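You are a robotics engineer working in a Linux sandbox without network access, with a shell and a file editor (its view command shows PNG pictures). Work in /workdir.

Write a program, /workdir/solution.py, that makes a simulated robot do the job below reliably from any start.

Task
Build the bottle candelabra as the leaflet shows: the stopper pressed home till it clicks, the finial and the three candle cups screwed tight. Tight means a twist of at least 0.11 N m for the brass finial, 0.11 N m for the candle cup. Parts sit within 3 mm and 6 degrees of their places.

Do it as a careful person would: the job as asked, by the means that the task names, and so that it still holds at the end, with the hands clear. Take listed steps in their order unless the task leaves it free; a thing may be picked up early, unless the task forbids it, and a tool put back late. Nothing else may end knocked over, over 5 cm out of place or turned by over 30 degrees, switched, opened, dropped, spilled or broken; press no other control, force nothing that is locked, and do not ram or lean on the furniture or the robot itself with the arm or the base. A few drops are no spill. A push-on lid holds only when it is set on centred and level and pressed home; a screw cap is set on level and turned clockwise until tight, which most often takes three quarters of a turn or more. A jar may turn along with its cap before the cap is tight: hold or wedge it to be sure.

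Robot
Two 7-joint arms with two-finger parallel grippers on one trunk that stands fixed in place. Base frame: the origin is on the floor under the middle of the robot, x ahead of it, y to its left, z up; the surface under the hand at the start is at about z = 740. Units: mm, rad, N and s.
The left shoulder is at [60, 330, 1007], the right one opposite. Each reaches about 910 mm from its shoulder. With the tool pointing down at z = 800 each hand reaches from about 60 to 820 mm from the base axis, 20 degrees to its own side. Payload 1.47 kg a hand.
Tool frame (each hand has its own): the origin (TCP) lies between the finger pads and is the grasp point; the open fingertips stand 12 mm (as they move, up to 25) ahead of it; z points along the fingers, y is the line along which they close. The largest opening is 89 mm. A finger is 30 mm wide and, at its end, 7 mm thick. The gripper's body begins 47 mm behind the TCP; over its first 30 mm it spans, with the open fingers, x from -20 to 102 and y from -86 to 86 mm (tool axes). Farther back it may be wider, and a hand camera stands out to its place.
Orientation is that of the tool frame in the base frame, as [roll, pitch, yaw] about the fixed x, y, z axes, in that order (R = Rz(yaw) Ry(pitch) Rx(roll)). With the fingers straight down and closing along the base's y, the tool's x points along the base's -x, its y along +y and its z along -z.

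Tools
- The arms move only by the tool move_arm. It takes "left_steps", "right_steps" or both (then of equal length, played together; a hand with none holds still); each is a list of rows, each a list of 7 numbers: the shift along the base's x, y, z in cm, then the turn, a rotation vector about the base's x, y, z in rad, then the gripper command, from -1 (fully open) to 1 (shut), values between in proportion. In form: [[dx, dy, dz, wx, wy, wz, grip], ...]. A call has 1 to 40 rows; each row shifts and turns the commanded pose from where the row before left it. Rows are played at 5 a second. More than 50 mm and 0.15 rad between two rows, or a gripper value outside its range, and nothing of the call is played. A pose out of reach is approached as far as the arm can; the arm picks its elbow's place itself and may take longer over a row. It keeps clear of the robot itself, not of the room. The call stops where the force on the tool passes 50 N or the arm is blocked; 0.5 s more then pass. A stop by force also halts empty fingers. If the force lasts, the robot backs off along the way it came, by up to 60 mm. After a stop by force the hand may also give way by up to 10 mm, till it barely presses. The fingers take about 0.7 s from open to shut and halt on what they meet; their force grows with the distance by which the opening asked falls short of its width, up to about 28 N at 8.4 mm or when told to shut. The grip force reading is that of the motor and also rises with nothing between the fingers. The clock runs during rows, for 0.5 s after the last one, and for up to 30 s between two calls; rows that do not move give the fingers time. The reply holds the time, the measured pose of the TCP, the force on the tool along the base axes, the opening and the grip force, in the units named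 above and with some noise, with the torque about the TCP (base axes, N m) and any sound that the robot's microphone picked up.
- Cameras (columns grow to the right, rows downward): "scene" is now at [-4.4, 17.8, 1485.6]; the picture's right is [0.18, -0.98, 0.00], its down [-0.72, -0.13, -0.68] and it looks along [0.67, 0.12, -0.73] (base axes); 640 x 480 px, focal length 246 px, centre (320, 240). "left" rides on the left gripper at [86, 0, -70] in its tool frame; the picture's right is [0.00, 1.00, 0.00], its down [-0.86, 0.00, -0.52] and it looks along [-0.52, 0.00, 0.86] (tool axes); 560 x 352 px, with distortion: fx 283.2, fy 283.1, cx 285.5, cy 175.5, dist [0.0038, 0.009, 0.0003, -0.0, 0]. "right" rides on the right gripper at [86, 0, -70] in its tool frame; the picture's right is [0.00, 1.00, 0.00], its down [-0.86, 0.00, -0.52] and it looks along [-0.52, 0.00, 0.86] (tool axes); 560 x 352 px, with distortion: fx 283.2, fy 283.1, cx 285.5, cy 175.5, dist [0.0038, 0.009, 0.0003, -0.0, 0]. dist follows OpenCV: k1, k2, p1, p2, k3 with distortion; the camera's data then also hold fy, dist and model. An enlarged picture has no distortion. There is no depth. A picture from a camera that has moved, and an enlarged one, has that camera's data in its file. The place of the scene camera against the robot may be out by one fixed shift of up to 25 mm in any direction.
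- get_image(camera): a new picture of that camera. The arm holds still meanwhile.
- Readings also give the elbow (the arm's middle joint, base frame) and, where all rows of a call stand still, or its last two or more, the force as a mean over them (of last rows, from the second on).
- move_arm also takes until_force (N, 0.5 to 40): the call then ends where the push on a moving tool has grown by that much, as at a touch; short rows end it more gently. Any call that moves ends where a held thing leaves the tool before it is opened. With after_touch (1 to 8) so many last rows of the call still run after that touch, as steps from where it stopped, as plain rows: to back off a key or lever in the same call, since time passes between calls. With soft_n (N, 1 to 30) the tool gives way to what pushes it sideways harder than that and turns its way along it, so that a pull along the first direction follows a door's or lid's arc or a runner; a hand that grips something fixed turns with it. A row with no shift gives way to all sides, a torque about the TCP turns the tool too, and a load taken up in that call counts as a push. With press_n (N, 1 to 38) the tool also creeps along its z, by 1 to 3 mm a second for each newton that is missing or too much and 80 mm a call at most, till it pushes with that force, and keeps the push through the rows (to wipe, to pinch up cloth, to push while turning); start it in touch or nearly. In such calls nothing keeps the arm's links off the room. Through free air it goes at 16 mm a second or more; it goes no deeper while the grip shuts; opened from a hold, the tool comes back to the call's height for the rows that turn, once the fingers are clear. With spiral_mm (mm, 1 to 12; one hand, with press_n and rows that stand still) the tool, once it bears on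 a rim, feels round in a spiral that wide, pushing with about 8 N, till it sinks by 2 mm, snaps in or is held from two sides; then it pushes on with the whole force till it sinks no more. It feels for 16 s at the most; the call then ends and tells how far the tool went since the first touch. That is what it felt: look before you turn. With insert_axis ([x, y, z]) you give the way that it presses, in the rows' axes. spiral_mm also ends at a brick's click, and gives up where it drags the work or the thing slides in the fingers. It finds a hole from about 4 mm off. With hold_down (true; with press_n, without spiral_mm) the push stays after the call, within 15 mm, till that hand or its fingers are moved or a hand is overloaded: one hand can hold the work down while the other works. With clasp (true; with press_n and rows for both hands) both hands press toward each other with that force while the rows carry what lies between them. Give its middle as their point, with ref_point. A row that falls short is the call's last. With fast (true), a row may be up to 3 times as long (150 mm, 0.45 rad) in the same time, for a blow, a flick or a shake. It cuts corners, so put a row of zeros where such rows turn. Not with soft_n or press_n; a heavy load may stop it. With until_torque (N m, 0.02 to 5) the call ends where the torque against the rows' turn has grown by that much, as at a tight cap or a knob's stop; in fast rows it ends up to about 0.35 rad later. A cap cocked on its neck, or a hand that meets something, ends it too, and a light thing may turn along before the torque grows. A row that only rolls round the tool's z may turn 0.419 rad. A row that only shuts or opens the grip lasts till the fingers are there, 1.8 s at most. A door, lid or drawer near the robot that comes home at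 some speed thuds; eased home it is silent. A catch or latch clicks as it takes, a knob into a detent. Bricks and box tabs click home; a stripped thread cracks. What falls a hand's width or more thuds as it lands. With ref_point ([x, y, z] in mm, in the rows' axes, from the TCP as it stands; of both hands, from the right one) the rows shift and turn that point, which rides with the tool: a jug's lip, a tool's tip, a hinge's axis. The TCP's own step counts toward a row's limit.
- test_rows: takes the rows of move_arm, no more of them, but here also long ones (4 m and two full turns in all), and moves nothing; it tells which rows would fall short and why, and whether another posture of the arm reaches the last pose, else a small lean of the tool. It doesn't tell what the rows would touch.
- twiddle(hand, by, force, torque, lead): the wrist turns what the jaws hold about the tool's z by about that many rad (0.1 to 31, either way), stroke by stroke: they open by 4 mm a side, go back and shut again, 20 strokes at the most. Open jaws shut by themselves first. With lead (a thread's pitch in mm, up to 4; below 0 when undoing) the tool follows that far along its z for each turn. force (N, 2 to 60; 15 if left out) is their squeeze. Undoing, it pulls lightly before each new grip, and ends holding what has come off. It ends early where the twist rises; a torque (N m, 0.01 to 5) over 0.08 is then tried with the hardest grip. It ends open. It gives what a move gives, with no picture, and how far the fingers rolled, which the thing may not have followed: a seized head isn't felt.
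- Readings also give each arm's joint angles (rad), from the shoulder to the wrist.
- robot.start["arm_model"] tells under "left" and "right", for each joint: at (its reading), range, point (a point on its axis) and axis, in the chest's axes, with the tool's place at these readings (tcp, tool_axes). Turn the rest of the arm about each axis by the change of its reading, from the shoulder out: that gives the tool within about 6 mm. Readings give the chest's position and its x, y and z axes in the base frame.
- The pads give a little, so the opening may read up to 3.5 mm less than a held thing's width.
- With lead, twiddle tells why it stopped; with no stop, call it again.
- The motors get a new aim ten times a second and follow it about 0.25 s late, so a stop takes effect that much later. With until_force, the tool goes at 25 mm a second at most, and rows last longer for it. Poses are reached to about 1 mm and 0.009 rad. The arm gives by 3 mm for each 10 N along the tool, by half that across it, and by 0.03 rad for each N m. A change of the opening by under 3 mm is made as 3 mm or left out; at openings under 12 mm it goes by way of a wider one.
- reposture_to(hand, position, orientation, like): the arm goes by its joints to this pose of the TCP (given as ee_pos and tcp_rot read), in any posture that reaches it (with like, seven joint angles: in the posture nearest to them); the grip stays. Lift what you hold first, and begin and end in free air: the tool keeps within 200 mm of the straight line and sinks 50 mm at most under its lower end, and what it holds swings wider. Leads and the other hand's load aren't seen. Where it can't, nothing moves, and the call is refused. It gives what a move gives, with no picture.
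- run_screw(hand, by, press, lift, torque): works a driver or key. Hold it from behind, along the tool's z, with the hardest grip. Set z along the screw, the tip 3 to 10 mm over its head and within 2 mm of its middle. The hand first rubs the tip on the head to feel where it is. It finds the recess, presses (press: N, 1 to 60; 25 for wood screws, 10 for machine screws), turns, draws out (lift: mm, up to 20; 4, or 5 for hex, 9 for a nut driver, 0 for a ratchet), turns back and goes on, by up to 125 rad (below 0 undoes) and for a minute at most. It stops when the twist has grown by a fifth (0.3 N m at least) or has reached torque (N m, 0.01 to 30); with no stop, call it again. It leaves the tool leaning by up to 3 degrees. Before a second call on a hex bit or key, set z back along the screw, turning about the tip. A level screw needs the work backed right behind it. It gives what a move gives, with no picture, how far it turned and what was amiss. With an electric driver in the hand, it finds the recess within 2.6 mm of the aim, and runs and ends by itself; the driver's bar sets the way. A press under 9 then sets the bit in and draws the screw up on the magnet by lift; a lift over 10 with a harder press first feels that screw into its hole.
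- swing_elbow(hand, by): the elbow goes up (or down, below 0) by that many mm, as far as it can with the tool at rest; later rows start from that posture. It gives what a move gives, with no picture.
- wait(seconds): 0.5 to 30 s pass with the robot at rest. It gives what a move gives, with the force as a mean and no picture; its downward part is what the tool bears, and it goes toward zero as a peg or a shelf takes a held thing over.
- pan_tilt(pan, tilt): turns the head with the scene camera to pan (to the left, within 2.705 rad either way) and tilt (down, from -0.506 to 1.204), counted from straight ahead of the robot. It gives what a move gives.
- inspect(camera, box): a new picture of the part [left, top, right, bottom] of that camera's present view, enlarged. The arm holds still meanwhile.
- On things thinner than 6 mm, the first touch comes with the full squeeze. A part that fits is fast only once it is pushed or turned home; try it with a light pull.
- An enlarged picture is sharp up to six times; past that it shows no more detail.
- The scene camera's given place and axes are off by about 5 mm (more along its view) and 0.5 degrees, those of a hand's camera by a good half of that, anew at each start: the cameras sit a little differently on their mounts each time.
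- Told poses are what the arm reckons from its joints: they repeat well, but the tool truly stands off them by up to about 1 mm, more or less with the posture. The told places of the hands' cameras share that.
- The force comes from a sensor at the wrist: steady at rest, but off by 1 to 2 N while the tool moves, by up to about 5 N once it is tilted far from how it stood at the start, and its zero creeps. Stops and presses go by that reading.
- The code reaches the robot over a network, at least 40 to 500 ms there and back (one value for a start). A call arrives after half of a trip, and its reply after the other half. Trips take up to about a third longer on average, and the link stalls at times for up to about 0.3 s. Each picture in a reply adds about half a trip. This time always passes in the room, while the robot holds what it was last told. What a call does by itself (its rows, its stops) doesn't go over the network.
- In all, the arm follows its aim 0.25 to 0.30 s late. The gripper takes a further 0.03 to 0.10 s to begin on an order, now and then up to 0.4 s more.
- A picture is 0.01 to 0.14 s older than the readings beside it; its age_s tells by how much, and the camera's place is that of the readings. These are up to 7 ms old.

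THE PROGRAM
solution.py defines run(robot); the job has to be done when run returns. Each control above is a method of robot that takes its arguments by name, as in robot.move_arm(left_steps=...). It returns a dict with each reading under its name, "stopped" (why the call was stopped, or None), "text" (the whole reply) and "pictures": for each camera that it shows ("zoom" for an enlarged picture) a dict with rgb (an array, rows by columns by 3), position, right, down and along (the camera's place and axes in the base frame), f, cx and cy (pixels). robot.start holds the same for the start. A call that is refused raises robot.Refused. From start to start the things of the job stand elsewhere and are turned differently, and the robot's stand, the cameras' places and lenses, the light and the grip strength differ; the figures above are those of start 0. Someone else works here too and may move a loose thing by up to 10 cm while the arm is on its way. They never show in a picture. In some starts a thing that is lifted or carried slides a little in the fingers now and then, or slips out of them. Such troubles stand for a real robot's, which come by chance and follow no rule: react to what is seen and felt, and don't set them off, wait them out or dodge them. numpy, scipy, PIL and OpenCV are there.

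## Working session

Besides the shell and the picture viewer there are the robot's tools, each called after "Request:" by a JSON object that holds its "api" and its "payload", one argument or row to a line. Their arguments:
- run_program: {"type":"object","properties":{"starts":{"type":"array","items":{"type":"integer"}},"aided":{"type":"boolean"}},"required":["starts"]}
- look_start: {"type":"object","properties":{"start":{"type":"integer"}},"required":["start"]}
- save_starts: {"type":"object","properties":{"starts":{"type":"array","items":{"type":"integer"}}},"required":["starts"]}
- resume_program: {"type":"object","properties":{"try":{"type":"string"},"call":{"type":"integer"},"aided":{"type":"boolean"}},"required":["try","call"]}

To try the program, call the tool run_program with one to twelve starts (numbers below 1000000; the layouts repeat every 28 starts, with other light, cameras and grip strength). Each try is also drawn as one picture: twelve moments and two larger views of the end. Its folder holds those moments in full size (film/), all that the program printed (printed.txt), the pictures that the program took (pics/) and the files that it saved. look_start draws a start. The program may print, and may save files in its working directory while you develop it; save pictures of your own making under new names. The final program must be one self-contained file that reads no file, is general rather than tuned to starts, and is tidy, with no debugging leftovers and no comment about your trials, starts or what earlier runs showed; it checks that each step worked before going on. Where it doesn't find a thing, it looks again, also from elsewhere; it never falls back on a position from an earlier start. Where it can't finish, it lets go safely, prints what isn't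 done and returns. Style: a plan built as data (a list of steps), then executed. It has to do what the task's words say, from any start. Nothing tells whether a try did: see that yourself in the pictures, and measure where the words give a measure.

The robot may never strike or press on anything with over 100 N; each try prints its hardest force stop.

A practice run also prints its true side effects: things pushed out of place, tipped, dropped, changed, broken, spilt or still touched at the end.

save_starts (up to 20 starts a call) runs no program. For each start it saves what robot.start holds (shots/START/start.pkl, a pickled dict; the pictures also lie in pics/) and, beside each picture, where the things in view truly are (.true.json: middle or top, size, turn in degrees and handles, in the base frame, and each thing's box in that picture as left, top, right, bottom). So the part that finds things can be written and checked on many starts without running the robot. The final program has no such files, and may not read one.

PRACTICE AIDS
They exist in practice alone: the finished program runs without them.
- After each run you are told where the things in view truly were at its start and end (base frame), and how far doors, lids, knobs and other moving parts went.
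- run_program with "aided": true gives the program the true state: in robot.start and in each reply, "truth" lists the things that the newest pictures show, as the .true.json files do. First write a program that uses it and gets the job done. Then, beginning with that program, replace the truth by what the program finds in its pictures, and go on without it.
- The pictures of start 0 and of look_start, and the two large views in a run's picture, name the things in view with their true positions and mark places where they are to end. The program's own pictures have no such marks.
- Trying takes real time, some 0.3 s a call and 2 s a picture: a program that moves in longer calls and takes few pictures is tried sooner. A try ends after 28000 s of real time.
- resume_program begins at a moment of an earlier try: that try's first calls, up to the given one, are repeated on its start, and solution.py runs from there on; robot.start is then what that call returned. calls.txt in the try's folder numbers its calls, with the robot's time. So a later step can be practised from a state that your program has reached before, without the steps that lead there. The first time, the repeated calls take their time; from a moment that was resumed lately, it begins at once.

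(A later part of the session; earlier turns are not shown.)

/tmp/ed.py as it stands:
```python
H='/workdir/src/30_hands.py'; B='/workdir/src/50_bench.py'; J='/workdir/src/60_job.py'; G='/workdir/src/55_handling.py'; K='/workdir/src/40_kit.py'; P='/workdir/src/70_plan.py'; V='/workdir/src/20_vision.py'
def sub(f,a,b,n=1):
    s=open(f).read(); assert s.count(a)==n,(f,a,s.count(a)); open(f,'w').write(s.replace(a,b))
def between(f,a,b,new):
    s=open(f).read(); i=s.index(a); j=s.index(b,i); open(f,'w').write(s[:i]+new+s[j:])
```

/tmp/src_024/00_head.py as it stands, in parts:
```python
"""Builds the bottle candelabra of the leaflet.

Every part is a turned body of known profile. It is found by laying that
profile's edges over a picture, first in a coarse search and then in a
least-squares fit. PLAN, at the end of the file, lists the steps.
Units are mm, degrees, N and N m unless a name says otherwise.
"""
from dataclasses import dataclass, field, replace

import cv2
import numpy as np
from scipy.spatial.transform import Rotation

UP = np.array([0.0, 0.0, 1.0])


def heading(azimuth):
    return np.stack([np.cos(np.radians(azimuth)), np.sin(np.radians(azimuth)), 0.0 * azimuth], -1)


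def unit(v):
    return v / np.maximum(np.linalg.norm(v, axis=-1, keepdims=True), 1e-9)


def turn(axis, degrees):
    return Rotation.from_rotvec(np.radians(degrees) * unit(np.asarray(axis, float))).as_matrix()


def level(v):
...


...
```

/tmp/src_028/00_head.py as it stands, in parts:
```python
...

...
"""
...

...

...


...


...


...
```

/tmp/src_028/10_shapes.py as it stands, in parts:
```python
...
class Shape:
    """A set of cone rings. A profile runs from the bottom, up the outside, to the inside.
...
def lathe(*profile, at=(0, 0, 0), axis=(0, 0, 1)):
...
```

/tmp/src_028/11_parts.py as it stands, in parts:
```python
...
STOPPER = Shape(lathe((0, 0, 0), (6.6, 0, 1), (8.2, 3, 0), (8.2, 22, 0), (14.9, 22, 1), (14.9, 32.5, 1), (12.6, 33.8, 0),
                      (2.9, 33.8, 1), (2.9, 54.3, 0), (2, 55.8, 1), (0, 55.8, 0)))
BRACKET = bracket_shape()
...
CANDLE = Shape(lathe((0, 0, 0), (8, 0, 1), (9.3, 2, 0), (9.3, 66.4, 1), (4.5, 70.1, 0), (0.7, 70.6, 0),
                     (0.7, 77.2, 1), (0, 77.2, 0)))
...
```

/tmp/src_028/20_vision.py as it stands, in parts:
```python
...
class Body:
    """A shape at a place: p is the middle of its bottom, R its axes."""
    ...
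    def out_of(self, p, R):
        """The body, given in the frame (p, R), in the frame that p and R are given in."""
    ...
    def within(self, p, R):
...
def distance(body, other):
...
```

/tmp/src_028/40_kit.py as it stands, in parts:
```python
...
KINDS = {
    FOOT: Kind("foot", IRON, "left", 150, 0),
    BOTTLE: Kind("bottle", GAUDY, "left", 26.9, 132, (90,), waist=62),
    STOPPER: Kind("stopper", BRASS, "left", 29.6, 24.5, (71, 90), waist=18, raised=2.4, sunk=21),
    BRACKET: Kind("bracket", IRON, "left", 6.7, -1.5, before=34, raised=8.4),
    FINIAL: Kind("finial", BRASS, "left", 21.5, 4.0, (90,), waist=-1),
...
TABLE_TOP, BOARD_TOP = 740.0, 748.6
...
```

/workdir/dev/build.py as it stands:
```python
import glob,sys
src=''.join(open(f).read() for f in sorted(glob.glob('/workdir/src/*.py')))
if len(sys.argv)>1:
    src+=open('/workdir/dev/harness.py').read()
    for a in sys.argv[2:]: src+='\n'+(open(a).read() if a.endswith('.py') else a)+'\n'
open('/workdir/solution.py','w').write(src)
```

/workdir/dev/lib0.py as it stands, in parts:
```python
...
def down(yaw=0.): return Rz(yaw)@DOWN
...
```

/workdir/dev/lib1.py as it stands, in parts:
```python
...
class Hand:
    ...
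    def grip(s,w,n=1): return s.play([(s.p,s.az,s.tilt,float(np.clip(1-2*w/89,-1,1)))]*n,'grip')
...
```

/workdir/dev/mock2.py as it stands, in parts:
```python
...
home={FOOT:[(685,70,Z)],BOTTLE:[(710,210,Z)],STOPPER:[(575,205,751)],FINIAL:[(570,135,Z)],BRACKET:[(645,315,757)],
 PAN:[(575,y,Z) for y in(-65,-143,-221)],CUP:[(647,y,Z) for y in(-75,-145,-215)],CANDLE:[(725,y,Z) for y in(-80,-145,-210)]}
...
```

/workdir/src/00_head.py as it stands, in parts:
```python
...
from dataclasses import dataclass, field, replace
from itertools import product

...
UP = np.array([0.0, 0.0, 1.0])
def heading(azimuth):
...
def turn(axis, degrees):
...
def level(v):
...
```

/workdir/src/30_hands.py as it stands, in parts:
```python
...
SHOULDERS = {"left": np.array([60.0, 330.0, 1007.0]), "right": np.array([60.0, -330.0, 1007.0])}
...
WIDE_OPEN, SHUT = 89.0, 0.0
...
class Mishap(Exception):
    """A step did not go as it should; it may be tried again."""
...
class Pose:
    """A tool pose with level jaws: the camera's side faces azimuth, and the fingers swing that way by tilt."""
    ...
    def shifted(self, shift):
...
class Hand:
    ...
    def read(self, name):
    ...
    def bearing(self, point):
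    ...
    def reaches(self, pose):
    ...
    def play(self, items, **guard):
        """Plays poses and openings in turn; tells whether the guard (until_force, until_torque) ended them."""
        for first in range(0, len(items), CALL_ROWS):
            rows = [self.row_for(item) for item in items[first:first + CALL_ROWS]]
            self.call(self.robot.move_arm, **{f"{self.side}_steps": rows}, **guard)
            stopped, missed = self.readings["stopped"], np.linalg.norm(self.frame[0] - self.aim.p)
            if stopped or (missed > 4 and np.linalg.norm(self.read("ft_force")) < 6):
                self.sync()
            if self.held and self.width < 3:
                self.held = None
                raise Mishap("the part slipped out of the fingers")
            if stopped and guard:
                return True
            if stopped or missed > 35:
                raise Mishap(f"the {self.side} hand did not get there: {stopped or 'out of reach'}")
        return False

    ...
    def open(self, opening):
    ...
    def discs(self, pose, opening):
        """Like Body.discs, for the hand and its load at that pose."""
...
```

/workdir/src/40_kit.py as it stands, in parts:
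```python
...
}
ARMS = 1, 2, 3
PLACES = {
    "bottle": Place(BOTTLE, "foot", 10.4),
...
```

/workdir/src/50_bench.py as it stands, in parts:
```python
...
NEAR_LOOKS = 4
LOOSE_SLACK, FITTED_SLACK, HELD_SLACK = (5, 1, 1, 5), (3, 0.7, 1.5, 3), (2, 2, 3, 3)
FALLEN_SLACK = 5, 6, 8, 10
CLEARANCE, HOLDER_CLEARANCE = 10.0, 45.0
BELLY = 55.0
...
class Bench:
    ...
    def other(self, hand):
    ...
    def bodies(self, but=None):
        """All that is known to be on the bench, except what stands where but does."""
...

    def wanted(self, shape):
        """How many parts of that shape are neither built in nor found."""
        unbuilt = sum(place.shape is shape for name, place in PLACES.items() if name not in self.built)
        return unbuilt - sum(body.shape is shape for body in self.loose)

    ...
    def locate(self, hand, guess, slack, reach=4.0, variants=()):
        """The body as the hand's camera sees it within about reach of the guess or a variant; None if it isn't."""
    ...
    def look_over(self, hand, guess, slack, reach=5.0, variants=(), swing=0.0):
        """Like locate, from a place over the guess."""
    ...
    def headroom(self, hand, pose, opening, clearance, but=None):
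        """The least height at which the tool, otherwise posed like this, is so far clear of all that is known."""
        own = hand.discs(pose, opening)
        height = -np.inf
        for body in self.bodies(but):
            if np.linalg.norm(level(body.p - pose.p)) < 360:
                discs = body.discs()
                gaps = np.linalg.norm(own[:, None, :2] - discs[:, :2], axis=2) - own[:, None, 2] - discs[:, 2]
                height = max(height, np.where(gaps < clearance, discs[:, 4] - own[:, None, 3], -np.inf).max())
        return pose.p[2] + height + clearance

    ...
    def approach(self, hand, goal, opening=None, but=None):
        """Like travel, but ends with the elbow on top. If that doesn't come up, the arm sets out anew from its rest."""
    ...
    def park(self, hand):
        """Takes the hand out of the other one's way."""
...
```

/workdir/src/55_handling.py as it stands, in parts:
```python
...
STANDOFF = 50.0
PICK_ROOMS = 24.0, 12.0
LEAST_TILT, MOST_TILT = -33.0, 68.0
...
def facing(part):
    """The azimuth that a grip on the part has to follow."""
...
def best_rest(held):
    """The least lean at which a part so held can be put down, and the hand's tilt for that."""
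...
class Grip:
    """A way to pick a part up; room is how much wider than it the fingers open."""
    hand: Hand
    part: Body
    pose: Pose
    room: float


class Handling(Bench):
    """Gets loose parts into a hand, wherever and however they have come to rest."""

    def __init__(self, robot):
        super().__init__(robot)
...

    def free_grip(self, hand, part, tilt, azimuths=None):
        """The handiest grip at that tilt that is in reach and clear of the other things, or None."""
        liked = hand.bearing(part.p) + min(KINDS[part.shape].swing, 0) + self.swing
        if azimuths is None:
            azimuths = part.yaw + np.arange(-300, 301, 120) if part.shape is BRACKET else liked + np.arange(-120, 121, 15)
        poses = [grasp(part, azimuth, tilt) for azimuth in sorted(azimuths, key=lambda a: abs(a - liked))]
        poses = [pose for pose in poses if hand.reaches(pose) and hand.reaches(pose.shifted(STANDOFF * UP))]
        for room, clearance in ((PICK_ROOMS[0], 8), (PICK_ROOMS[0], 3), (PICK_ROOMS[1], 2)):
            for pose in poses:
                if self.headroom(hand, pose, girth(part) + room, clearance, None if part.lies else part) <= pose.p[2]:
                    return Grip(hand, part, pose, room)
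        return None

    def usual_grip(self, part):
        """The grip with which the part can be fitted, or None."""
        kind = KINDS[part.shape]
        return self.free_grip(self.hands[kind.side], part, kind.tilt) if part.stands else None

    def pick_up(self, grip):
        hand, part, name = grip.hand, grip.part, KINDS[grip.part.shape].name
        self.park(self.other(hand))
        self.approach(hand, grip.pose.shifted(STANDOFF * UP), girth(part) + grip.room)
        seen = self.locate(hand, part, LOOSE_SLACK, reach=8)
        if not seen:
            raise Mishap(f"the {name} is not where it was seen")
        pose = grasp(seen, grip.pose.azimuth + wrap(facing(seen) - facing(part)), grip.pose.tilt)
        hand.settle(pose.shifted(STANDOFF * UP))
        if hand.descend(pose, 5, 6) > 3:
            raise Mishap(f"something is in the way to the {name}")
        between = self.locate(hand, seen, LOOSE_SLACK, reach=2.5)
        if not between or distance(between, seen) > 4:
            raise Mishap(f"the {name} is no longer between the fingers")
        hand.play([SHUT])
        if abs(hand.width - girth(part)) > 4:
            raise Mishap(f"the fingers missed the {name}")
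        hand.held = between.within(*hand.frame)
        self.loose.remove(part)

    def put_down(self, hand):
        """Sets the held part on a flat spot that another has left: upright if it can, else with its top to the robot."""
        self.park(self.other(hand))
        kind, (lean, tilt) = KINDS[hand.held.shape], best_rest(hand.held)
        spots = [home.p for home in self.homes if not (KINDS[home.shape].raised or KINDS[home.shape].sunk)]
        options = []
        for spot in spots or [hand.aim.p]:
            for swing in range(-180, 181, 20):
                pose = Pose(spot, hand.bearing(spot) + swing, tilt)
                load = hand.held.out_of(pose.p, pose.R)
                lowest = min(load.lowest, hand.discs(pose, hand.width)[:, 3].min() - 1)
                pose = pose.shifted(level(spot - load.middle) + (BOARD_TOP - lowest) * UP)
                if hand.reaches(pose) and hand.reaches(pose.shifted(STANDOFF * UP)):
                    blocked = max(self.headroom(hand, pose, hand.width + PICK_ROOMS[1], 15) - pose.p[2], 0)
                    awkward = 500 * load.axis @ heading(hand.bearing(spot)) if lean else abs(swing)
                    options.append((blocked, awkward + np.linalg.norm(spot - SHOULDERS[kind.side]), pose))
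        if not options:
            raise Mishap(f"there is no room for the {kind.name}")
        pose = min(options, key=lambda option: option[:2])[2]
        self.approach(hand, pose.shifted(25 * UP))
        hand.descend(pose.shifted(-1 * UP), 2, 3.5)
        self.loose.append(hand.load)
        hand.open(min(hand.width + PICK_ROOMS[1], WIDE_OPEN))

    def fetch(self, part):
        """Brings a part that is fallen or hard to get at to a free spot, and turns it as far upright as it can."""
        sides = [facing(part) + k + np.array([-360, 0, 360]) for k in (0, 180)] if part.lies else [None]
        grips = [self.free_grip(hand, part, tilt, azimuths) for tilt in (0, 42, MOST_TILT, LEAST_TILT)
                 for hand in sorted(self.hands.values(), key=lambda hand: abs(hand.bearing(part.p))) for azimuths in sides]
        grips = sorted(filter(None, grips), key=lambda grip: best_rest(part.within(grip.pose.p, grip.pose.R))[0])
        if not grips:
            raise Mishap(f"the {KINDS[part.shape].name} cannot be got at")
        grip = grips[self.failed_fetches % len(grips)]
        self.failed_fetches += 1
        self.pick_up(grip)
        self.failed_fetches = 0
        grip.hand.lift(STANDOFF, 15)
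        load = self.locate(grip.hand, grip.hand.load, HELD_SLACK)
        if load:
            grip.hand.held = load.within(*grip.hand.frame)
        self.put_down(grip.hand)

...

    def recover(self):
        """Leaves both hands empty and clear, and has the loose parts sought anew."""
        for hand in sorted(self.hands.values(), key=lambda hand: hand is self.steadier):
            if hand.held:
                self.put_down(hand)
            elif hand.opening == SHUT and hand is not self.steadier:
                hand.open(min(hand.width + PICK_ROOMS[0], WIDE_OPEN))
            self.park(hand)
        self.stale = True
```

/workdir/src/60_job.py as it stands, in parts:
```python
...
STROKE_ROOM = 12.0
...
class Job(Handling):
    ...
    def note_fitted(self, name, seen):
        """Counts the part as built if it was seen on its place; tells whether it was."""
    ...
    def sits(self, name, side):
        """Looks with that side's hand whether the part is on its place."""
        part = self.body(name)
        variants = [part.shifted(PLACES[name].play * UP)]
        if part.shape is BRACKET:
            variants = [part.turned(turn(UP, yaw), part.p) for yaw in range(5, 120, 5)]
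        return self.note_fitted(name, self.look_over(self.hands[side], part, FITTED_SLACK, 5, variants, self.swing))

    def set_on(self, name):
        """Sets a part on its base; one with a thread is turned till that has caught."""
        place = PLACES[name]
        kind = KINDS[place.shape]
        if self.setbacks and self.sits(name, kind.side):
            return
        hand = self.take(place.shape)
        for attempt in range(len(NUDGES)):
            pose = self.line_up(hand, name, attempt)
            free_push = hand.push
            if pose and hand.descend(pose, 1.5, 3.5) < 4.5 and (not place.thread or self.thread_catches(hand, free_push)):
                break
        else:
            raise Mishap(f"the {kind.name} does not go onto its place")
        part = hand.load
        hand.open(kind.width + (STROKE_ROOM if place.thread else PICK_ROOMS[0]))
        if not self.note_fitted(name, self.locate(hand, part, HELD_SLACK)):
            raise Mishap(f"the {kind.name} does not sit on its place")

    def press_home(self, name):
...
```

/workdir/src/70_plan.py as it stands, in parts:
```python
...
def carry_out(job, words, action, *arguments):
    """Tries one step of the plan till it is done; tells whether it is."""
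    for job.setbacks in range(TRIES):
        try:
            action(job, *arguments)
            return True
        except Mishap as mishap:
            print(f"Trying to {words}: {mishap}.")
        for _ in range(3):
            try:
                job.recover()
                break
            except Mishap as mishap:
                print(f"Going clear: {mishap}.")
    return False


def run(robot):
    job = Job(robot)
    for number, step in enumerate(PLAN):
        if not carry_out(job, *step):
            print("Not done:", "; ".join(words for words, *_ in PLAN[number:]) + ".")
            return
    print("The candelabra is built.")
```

```bash
cd /workdir && cp -r src /tmp/src_pre029 && cat > /tmp/e1.py <<'EOF'
exec(open('/tmp/ed.py').read())
sub('/workdir/src/00_head.py',"from itertools import product","from itertools import islice, product")
# holders
sub(K,"""ARMS = 1, 2, 3
""","""HOLDERS = {shape: Shape(lathe((0, 0, 0), (radius, 0, 0), (radius, height, 0), (0, height, 0)))
           for shape, radius, height in ((STOPPER, 30, 23), (BRACKET, 13, 8), (CANDLE, 33, 15))}
ARMS = 1, 2, 3
""")
sub(B,"""    def wanted(self, shape):""",'''    def holders(self, but=None):
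        """The holders that the parts came in, except the one that but stands in."""
        return [Body(HOLDERS[home.shape], level(home.p) + BOARD_TOP * UP) for home in self.homes
                if home.shape in HOLDERS and not (but and but.stands and distance(home, but) < 12)]

    def wanted(self, shape):''')
sub(B,"""        for body in self.bodies(but):
            if np.linalg.norm(level""","""        for body in self.bodies(but) + self.holders(but):
            if np.linalg.norm(level""")
sub(B,"""LOOSE_SLACK, FITTED_SLACK, HELD_SLACK = (5, 1, 1, 5), (3, 0.7, 1.5, 3), (2, 2, 3, 3)
FALLEN_SLACK = 5, 6, 8, 10
""","""LOOSE_SLACK, FALLEN_SLACK, HELD_SLACK = (5, 1, 1, 5), (5, 6, 8, 10), (2, 2, 3, 3)
FITTED_SLACK, SEATED_SLACK = (3, 0.7, 1.5, 3), (3, 2, 0.4, 3)
""")
between(G,"    def usual_grip(self, part):","    def pick_up(",'''    def usual_grip(self, part):
        """The grip with which the part can be fitted, or None."""
        kind = KINDS[part.shape]
        return self.free_grip(self.hands[kind.side], part, kind.tilt) if part.stands else None

    def other_grips(self, part):
        """Grips of either hand on the part; first those that can turn it farthest upright."""
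        sides = [facing(part) + k + np.array([-360, 0, 360]) for k in (0, 180)] if part.lies else [None]
        hands = sorted(self.hands.values(), key=lambda hand: abs(hand.bearing(part.p)))
        grips = [self.free_grip(hand, part, tilt, azimuths)
                 for tilt, hand, azimuths in product((0, 42, MOST_TILT, LEAST_TILT), hands, sides)]
        return sorted(filter(None, grips), key=lambda grip: grip.lean)

    def leads_on(self, part):
        """Whether a part that rests like this can be picked up to be fitted, or to be turned farther upright."""
        if part.stands:
            return self.usual_grip(part) is not None
        return any(grip.lean < part.lean - 25 for grip in self.other_grips(part))

''')
sub(G,"""    pose: Pose
    room: float
""","""    pose: Pose
    room: float

    @property
    def lean(self):
        \"\"\"The least lean at which it can put the part down.\"\"\"
        return best_rest(self.part.within(self.pose.p, self.pose.R))[0]
""")
between(G,"    def put_down(self, hand):","        self.approach(hand, pose.shifted(25 * UP))",'''    def free_rests(self, hand):
        """Poses, the handiest first, at which the held part rests on a free spot among the parts' homes.

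        It stands there if it can, and else lies with its top toward the robot.
        """
        kind, (lean, tilt) = KINDS[hand.held.shape], best_rest(hand.held)
        spots = np.unique([40 * np.round(level(a.p + b.p) / 80) for a, b in product(self.homes, repeat=2)], axis=0)
        options = []
        for spot, swing in product(spots, range(-180, 181, 20)):
            pose = Pose(spot, hand.bearing(spot) + swing, tilt)
            load = hand.held.out_of(pose.p, pose.R)
            awkward = 500 * load.axis @ heading(hand.bearing(spot)) if lean else abs(swing)
            options.append((awkward + np.linalg.norm(level(spot - SHOULDERS[kind.side])), pose.shifted(level(spot - load.middle))))
        for _, pose in sorted(options, key=lambda option: option[0]):
            lowest = min(hand.held.out_of(pose.p, pose.R).lowest, hand.discs(pose, hand.width)[:, 3].min() - 1)
            pose = pose.shifted((BOARD_TOP - lowest) * UP)
            if hand.reaches(pose) and hand.reaches(pose.shifted(STANDOFF * UP)):
                if self.headroom(hand, pose, hand.width + PICK_ROOMS[1], 15) <= pose.p[2]:
                    yield pose

    def put_down(self, hand):
        self.park(self.other(hand))
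        poses = list(islice(self.free_rests(hand), 40))
        if not poses:
            raise Mishap(f"there is no room for the {KINDS[hand.held.shape].name}")
        pose = next((pose for pose in poses if self.leads_on(hand.held.out_of(pose.p, pose.R))), poses[0])
''')
between(G,"        sides = [facing(part) + k + np.array([-360, 0, 360]) for k in (0, 180)] if part.lies else [None]\n        grips = [self.free_grip(hand, part, tilt, azimuths) for tilt in","        if not grips:","        grips = self.other_grips(part)\n")
s=open(G).read(); i=s.index("    def recover(self):")
open(G,'w').write(s[:i]+'''    def clear(self, hand):
        """Leaves the hand empty and at rest."""
        if hand.held:
            self.put_down(hand)
        elif hand.opening == SHUT and hand is not self.steadier:
            hand.open(min(hand.width + PICK_ROOMS[0], WIDE_OPEN))
        self.park(hand)

    def recover(self):
        """Clears both hands, and has the loose parts sought anew."""
        self.stale = True
        for hand in sorted(self.hands.values(), key=lambda hand: hand is self.steadier):
            self.clear(hand)

    def give_up(self):
        """Clears each hand as far as that can be done."""
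        for hand in 3 * list(self.hands.values()):
            try:
                self.clear(hand)
            except Mishap as mishap:
                print(f"Going clear: {mishap}.")
''')
between(P,"        try:\n            action(job","    return False",'''        try:
            if job.setbacks:
                job.recover()
            action(job, *arguments)
            return True
        except Mishap as mishap:
            print(f"Trying to {words}: {mishap}.")
''')
sub(P,"""            print("Not done:",""","""            job.give_up()
            print("Not done:",""")
sub(J,"self.look_over(self.hands[side], part, FITTED_SLACK, 5, variants, self.swing)","self.look_over(self.hands[side], part, SEATED_SLACK, 5, variants, self.swing)")
sub(J,"""        part = hand.load
        hand.open(kind.width + (STROKE_ROOM if place.thread else PICK_ROOMS[0]))
        if not self.note_fitted(name, self.locate(hand, part, HELD_SLACK)):
""","""        part = hand.load
        hand.open(kind.width + (STROKE_ROOM if place.thread else PICK_ROOMS[0]))
        upright = Body(part.shape, level(part.middle) + part.p[2] * UP, turn(UP, part.yaw))
        if not self.note_fitted(name, self.locate(hand, upright, SEATED_SLACK, variants=[part])):
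""")
EOF
python3 /tmp/e1.py && (time T=.25 python3 dev/mock2.py 21 5 > /tmp/m1.txt 2>&1 & T=.25 python3 dev/mock2.py 25 27 > /tmp/m2.txt 2>&1; wait; cat /tmp/m1.txt /tmp/m2.txt)
```

```text
21 Not done: start the finial on its thread; screw the finial t time 413 calls 140 {'elbow': -467.39, 'repost': 49.0, 'q1': 1.38, 'low': 1157.73, 'swing': 14.0}
    Trying to start the finial on its thread: the finial cannot be got at.
    Trying to start the finial on its thread: the finial cannot be got at.
    Trying to start the finial on its thread: the finial cannot be got at.
    Trying to start the finial on its thread: the finial cannot be got at.
    Trying to start the finial on its thread: the finial cannot be got at.
    Trying to start the finial on its thread: the finial cannot be got at.
    Trying to start the finial on its thread: the finial cannot be got at.
5 Not done: start the finial on its thread; screw the finial t time 427 calls 144 {'elbow': -448.81, 'repost': 49.0, 'q1': 1.43, 'low': 1158.02, 'swing': 14.0}
    Trying to start the finial on its thread: the finial cannot be got at.
    Trying to start the finial on its thread: the finial cannot be got at.
    Trying to start the finial on its thread: the finial cannot be got at.
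    Trying to start the finial on its thread: the finial cannot be got at.
    Trying to start the finial on its thread: the finial cannot be got at.
    Trying to start the finial on its thread: the finial cannot be got at.
    Trying to start the finial on its thread: the finial cannot be got at.
25 Not done: set pan 3 on its stud; start cup 1 on its thread;  time 882 calls 274 {'elbow': -501.72, 'repost': 80.0, 'q1': 1.64, 'low': 1018.94, 'swing': 10.0}
    #0  ELBOW 115 -502 1244 q 1.64 -0.73 -0.98 1.94 -0.59 1.65 -2.40 at 448 -255 1088
    Trying to set pan 3 on its stud: the pan cannot be got at.
    Trying to set pan 3 on its stud: the pan cannot be got at.
    Trying to set pan 3 on its stud: the pan cannot be got at.
    Trying to set pan 3 on its stud: the pan cannot be got at.
    Trying to set pan 3 on its stud: the pan cannot be got at.
    Trying to set pan 3 on its stud: the pan cannot be got at.
    Trying to set pan 3 on its stud: the pan cannot be got at.
    Trying to set pan 3 on its stud: the pan cannot be got at.
27 Not done: set pan 3 on its stud; start cup 1 on its thread;  time 750 calls 228 {'elbow': -452.21, 'repost': 63.0, 'q1': 1.83, 'low': 1018.97, 'swing': 6.0}
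    Trying to set pan 3 on its stud: the pan cannot be got at.
    Trying to set pan 3 on its stud: the pan cannot be got at.
    Trying to set pan 3 on its stud: the pan cannot be got at.
    Trying to set pan 3 on its stud: the pan cannot be got at.
    Trying to set pan 3 on its stud: the pan cannot be got at.
    Trying to set pan 3 on its stud: the pan cannot be got at.
    Trying to set pan 3 on its stud: the pan cannot be got at.
    Trying to set pan 3 on its stud: the pan cannot be got at.
real	0m50.179s
user	0m47.468s
sys	0m2.059s
```

```bash
cd /workdir && (V=1 T=.25 python3 dev/mock2.py 21 5 > /tmp/m1.txt 2>&1 & V=1 T=.25 python3 dev/mock2.py 25 27 > /tmp/m2.txt 2>&1; wait; grep -h -E "drop|moved to|Not done" /tmp/m1.txt /tmp/m2.txt | cut -c1-150)
```

```text
#40 set_on/take moved to 615 174 749
Not done: start the finial on its thread; screw the finial tight; square the bracket for the pans; set pan 1 on its stud; set pan 2 on its stud; set p
21 Not done: start the finial on its thread; screw the finial t time 413 calls 140 {'elbow': -467.39, 'repost': 49.0, 'q1': 1.38, 'low': 1157.73, 'swi
#43 set_on/line_up/travel drop finial to 614 150 760 lean 90
Not done: start the finial on its thread; screw the finial tight; square the bracket for the pans; set pan 1 on its stud; set pan 2 on its stud; set p
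5 Not done: start the finial on its thread; screw the finial t time 427 calls 144 {'elbow': -448.81, 'repost': 49.0, 'q1': 1.43, 'low': 1158.02, 'swin
#22 set_on/line_up/travel drop stopper to 572 49 749 lean 0
#113 set_on/line_up/travel drop pan to 790 165 772 lean 80
#140 set_on/take moved to 637 -270 749
#159 set_on/take moved to 616 -356 749
Not done: set pan 3 on its stud; start cup 1 on its thread; screw cup 1 tight; start cup 2 on its thread; screw cup 2 tight; start cup 3 on its thread
25 Not done: set pan 3 on its stud; start cup 1 on its thread;  time 882 calls 274 {'elbow': -501.72, 'repost': 80.0, 'q1': 1.64, 'low': 1018.94, 'swi
#94 set_on/line_up/travel drop pan to 756 -38 749 lean 0
#119 set_on/take moved to 547 -209 749
Not done: set pan 3 on its stud; start cup 1 on its thread; screw cup 1 tight; start cup 2 on its thread; screw cup 2 tight; start cup 3 on its thread
27 Not done: set pan 3 on its stud; start cup 1 on its thread;  time 750 calls 228 {'elbow': -452.21, 'repost': 63.0, 'q1': 1.83, 'low': 1018.97, 'swi
```

```bash
cd /workdir && cat > /tmp/e2.py <<'EOF'
exec(open('/tmp/ed.py').read())
sub(G,"def free_grip(self, hand, part, tilt, azimuths=None):","def free_grip(self, hand, part, tilt, azimuths=None, least_clearance=2):")
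sub(G,"(PICK_ROOMS[1], 2)):","(PICK_ROOMS[1], least_clearance)):")
sub(G,"def other_grips(self, part):","def other_grips(self, part, least_clearance=2):")
sub(G,"self.free_grip(hand, part, tilt, azimuths)\n                 for tilt, hand","self.free_grip(hand, part, tilt, azimuths, least_clearance)\n                 for tilt, hand")
sub(G,"        grips = self.other_grips(part)\n","        grips = self.other_grips(part) or self.other_grips(part, least_clearance=-4)\n")
EOF
python3 /tmp/e2.py; (T=.25 python3 dev/mock2.py 21 5 1 2 3 4 > /tmp/m1.txt 2>&1 & T=.25 python3 dev/mock2.py 6 7 8 9 10 11 > /tmp/m2.txt 2>&1; wait; cat /tmp/m1.txt /tmp/m2.txt | cut -c1-170 | uniq)
```

```text
21 The candelabra is built. time 1666 calls 543 {'elbow': -467.39, 'repost': 74.0, 'q1': 1.5, 'low': 1019.29, 'swing': 22.0}
5 The candelabra is built. time 1436 calls 476 {'elbow': -448.81, 'repost': 42.0, 'q1': 1.47, 'low': 1019.34, 'swing': 19.0}
1 The candelabra is built. time 1134 calls 390 {'elbow': -477.63, 'repost': 24.0, 'q1': 1.43, 'low': 1019.13, 'swing': 14.0}
2 The candelabra is built. time 1225 calls 413 {'elbow': -439.27, 'repost': 36.0, 'q1': 1.47, 'low': 1019.21, 'swing': 11.0}
3 The candelabra is built. time 1236 calls 422 {'elbow': -459.01, 'repost': 36.0, 'q1': 1.45, 'low': 1019.05, 'swing': 15.0}
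4 The candelabra is built. time 1191 calls 408 {'elbow': -448.79, 'repost': 30.0, 'q1': 1.43, 'low': 1019.19, 'swing': 13.0}
6 Not done: stand candle 3 in its cup; check the candelabra an time 1786 calls 580 {'elbow': -447.63, 'repost': 100.0, 'q1': 1.59, 'low': 1019.14, 'swing': 16.0}
    Trying to stand candle 3 in its cup: the candle cannot be got at.
7 The candelabra is built. time 1184 calls 403 {'elbow': -453.71, 'repost': 30.0, 'q1': 1.43, 'low': 1019.41, 'swing': 14.0}
8 The candelabra is built. time 1081 calls 374 {'elbow': -447.73, 'repost': 18.0, 'q1': 1.45, 'low': 1019.11, 'swing': 11.0}
9 The candelabra is built. time 1302 calls 439 {'elbow': -462.91, 'repost': 38.0, 'q1': 1.63, 'low': 1019.5, 'swing': 17.0}
10 The candelabra is built. time 1153 calls 394 {'elbow': -419.21, 'repost': 24.0, 'q1': 1.43, 'low': 1019.27, 'swing': 11.0}
11 The candelabra is built. time 1506 calls 506 {'elbow': -470.46, 'repost': 66.0, 'q1': 1.51, 'low': 1019.19, 'swing': 20.0}
```

```bash
cd /workdir && python3 dev/build.py dev && cp -r src /tmp/src_029
```

```text
(no output)
```

Request:
{"api": "run_program", "payload": {
  "starts": [2,5,6,8],
  "aided": true
}}

```text
start 2: the program ran to its end; ended at 1141 s after 558 calls; force stops 0; side effects: none; picture: runs/029_start2/film.png
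truly, at the start (base frame, mm): small banded bottle middle [710.0, 210.0, 824.0], turned 0.0 degrees; three-armed bracket middle [663.0, 315.0, 775.0], turned -90.0 degrees; drip pan middle [575.0, -65.0, 754.0], turned 0.0 degrees; short red candle middle [725.0, -80.0, 784.0], turned 0.0 degrees; drip pan middle [575.0, -143.0, 754.0], turned 0.0 degrees; short red candle middle [725.0, -145.0, 784.0], turned 0.0 degrees; drip pan middle [575.0, -221.0, 754.0], turned 0.0 degrees; short red candle middle [725.0, -210.0, 784.0], turned 0.0 degrees; brass stopper middle [575.0, 205.0, 779.0], turned 0.0 degrees; brass finial middle [570.0, 135.0, 765.0], turned 0.0 degrees; candle cup middle [647.0, -75.0, 765.0], turned 0.0 degrees; candle cup middle [647.0, -145.0, 765.0], turned 0.0 degrees; candle cup middle [647.0, -215.0, 765.0], turned 0.0 degrees; work board middle [650.0, 70.0, 756.0], turned -90.0 degrees; iron foot middle [685.0, 70.0, 766.0], turned -90.0 degrees
truly, at the end (base frame, mm): small banded bottle middle [685.0, 68.0, 834.0], turned -13.0 degrees; three-armed bracket middle [703.0, 68.0, 939.0], turned -91.0 degrees; drip pan middle [757.0, 68.0, 954.0], turned -13.0 degrees; short red candle middle [757.0, 67.0, 999.0], turned -35.0 degrees; drip pan middle [651.0, 131.0, 954.0], turned 33.0 degrees; short red candle middle [650.0, 132.0, 999.0], turned 52.0 degrees; drip pan middle [647.0, 7.0, 954.0], turned 16.0 degrees; short red candle middle [647.0, 7.0, 999.0], turned 20.0 degrees; brass stopper middle [685.0, 68.0, 915.0], turned 5.0 degrees; brass finial middle [685.0, 68.0, 953.0], turned 160.0 degrees; candle cup middle [757.0, 67.0, 968.0], turned -4.0 degrees; candle cup middle [650.0, 131.0, 968.0], turned 57.0 degrees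; candle cup middle [648.0, 7.0, 968.0], turned 43.0 degrees; tea towel middle [677.0, -489.0, 761.0], its own corners [[565.0, -495.0, 741.0], [656.0, -537.0, 741.0], [805.0, -512.0, 741.0], [662.0, -516.0, 799.0]], 20% lying open; folded yellow t-shirt middle [668.0, 608.0, 771.0], turned -89.0 degrees; folded yellow t-shirt middle [679.0, 601.0, 750.0], turned -91.0 degrees
The candelabra is built.

start 5: the program ran to its end; ended at 1212 s after 579 calls; force stops 0; side effects: none; picture: runs/029_start5/film.png
truly, at the start (base frame, mm): small banded bottle middle [710.0, 210.0, 824.0], turned 0.0 degrees; three-armed bracket middle [663.0, 315.0, 775.0], turned -90.0 degrees; drip pan middle [575.0, -65.0, 754.0], turned 0.0 degrees; short red candle middle [725.0, -80.0, 784.0], turned 0.0 degrees; drip pan middle [575.0, -143.0, 754.0], turned 0.0 degrees; short red candle middle [725.0, -145.0, 784.0], turned 0.0 degrees; drip pan middle [575.0, -221.0, 754.0], turned 0.0 degrees; short red candle middle [725.0, -210.0, 784.0], turned 0.0 degrees; brass stopper middle [575.0, 205.0, 779.0], turned 0.0 degrees; brass finial middle [570.0, 135.0, 765.0], turned 0.0 degrees; candle cup middle [647.0, -75.0, 765.0], turned 0.0 degrees; candle cup middle [647.0, -145.0, 765.0], turned 0.0 degrees; candle cup middle [647.0, -215.0, 765.0], turned 0.0 degrees; work board middle [650.0, 70.0, 756.0], turned -90.0 degrees; iron foot middle [685.0, 70.0, 766.0], turned -90.0 degrees
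truly, at the end (base frame, mm): small banded bottle middle [685.0, 70.0, 834.0], turned -12.0 degrees; three-armed bracket middle [703.0, 70.0, 939.0], turned -90.0 degrees; drip pan middle [757.0, 71.0, 954.0], turned -12.0 degrees; short red candle middle [756.0, 71.0, 999.0], turned -35.0 degrees; drip pan middle [649.0, 132.0, 954.0], turned 3.0 degrees; short red candle middle [648.0, 132.0, 999.0], turned 52.0 degrees; drip pan middle [649.0, 8.0, 954.0], turned 18.0 degrees; short red candle middle [649.0, 8.0, 999.0], turned 19.0 degrees; brass stopper middle [685.0, 70.0, 915.0], turned 22.0 degrees; brass finial middle [685.0, 70.0, 953.0], turned 162.0 degrees; candle cup middle [757.0, 70.0, 968.0], turned 26.0 degrees; candle cup middle [648.0, 132.0, 968.0], turned 39.0 degrees; candle cup middle [649.0, 7.0, 968.0], turned 37.0 degrees; tea towel middle [677.0, -489.0, 761.0], its own corners [[565.0, -495.0, 741.0], [656.0, -537.0, 741.0], [805.0, -512.0, 741.0], [662.0, -516.0, 799.0]], 20% lying open; folded yellow t-shirt middle [668.0, 608.0, 771.0], turned -89.0 degrees; folded yellow t-shirt middle [679.0, 601.0, 750.0], turned -91.0 degrees
The candelabra is built.

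start 6: the program ran to its end; ended at 1260 s after 545 calls; force stops 0; side effects: none; picture: runs/029_start6/film.png
truly, at the start (base frame, mm): small banded bottle middle [710.0, 210.0, 824.0], turned 0.0 degrees; three-armed bracket middle [663.0, 315.0, 775.0], turned -90.0 degrees; drip pan middle [575.0, -65.0, 754.0], turned 0.0 degrees; short red candle middle [725.0, -80.0, 784.0], turned 0.0 degrees; drip pan middle [575.0, -143.0, 754.0], turned 0.0 degrees; short red candle middle [725.0, -145.0, 784.0], turned 0.0 degrees; drip pan middle [575.0, -221.0, 754.0], turned 0.0 degrees; short red candle middle [725.0, -210.0, 784.0], turned 0.0 degrees; brass stopper middle [575.0, 205.0, 779.0], turned 0.0 degrees; brass finial middle [570.0, 135.0, 765.0], turned 0.0 degrees; candle cup middle [647.0, -75.0, 765.0], turned 0.0 degrees; candle cup middle [647.0, -145.0, 765.0], turned 0.0 degrees; candle cup middle [647.0, -215.0, 765.0], turned 0.0 degrees; work board middle [650.0, 70.0, 756.0], turned -90.0 degrees; iron foot middle [685.0, 70.0, 766.0], turned -90.0 degrees
truly, at the end (base frame, mm): small banded bottle middle [685.0, 70.0, 834.0], turned -15.0 degrees; three-armed bracket middle [702.0, 70.0, 939.0], turned -92.0 degrees; drip pan middle [757.0, 69.0, 954.0], turned -13.0 degrees; short red candle middle [756.0, 69.0, 999.0], turned -35.0 degrees; drip pan middle [651.0, 134.0, 954.0], turned 16.0 degrees; short red candle middle [650.0, 134.0, 999.0], turned 52.0 degrees; drip pan middle [646.0, 10.0, 954.0], turned 16.0 degrees; short red candle middle [647.0, 10.0, 999.0], turned 21.0 degrees; brass stopper middle [685.0, 70.0, 915.0], turned 4.0 degrees; brass finial middle [685.0, 70.0, 953.0], turned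 -124.0 degrees; candle cup middle [756.0, 68.0, 968.0], turned 0.0 degrees; candle cup middle [650.0, 134.0, 968.0], turned 57.0 degrees; candle cup middle [647.0, 9.0, 968.0], turned 40.0 degrees; tea towel middle [677.0, -489.0, 761.0], its own corners [[565.0, -495.0, 741.0], [656.0, -537.0, 741.0], [805.0, -512.0, 741.0], [662.0, -516.0, 799.0]], 20% lying open; folded yellow t-shirt middle [668.0, 608.0, 771.0], turned -89.0 degrees; folded yellow t-shirt middle [679.0, 601.0, 750.0], turned -91.0 degrees
The candelabra is built.

start 8: the program ran to its end; ended at 2593 s after 1053 calls; force stops 0; side effects: none; picture: runs/029_start8/film.png
truly, at the start (base frame, mm): small banded bottle middle [710.0, 210.0, 824.0], turned 0.0 degrees; three-armed bracket middle [663.0, 315.0, 775.0], turned -90.0 degrees; drip pan middle [575.0, -65.0, 754.0], turned 0.0 degrees; short red candle middle [725.0, -80.0, 784.0], turned 0.0 degrees; drip pan middle [575.0, -143.0, 754.0], turned 0.0 degrees; short red candle middle [725.0, -145.0, 784.0], turned 0.0 degrees; drip pan middle [575.0, -221.0, 754.0], turned 0.0 degrees; short red candle middle [725.0, -210.0, 784.0], turned 0.0 degrees; brass stopper middle [575.0, 205.0, 779.0], turned 0.0 degrees; brass finial middle [570.0, 135.0, 765.0], turned 0.0 degrees; candle cup middle [647.0, -75.0, 765.0], turned 0.0 degrees; candle cup middle [647.0, -145.0, 765.0], turned 0.0 degrees; candle cup middle [647.0, -215.0, 765.0], turned 0.0 degrees; work board middle [650.0, 70.0, 756.0], turned -90.0 degrees; iron foot middle [685.0, 70.0, 766.0], turned -90.0 degrees
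truly, at the end (base frame, mm): small banded bottle middle [685.0, 69.0, 834.0], turned -19.0 degrees; three-armed bracket middle [703.0, 67.0, 939.0], turned -97.0 degrees; drip pan middle [756.0, 61.0, 954.0], turned -19.0 degrees; short red candle middle [756.0, 61.0, 999.0], turned -47.0 degrees; drip pan middle [657.0, 136.0, 954.0], turned 11.0 degrees; short red candle middle [657.0, 136.0, 999.0], turned 46.0 degrees; drip pan middle [641.0, 13.0, 954.0], turned 10.0 degrees; short red candle middle [559.0, -239.0, 784.0], turned -31.0 degrees; brass stopper middle [685.0, 69.0, 915.0], turned -1.0 degrees; brass finial middle [685.0, 69.0, 953.0], turned 155.0 degrees; candle cup middle [756.0, 61.0, 968.0], turned -10.0 degrees; candle cup middle [657.0, 136.0, 968.0], turned 52.0 degrees; candle cup middle [641.0, 12.0, 968.0], turned 40.0 degrees; tea towel middle [677.0, -489.0, 761.0], its own corners [[565.0, -495.0, 741.0], [656.0, -537.0, 741.0], [805.0, -512.0, 741.0], [662.0, -516.0, 799.0]], 20% lying open; folded yellow t-shirt middle [668.0, 608.0, 771.0], turned -89.0 degrees; folded yellow t-shirt middle [679.0, 601.0, 750.0], turned -91.0 degrees
Trying to stand candle 1 in its cup: the candle does not sit on its place.
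Trying to stand candle 2 in its cup: the candle does not sit on its place.
Trying to stand candle 2 in its cup: the candle does not go onto its place.
Trying to stand candle 2 in its cup: the candle does not go onto its place.
Trying to stand candle 2 in its cup: the right hand did not get there: out of reach.
Trying to stand candle 2 in its cup: the candle does not go onto its place.
Trying to stand candle 2 in its cup: the candle does not go onto its place.
Trying to stand candle 2 in its cup: the right hand did not get there: out of reach.
Trying to stand candle 2 in its cup: the candle does not go onto its place.
Not done: stand candle 2 in its cup; stand candle 3 in its cup; check the candelabra and go clear.
```

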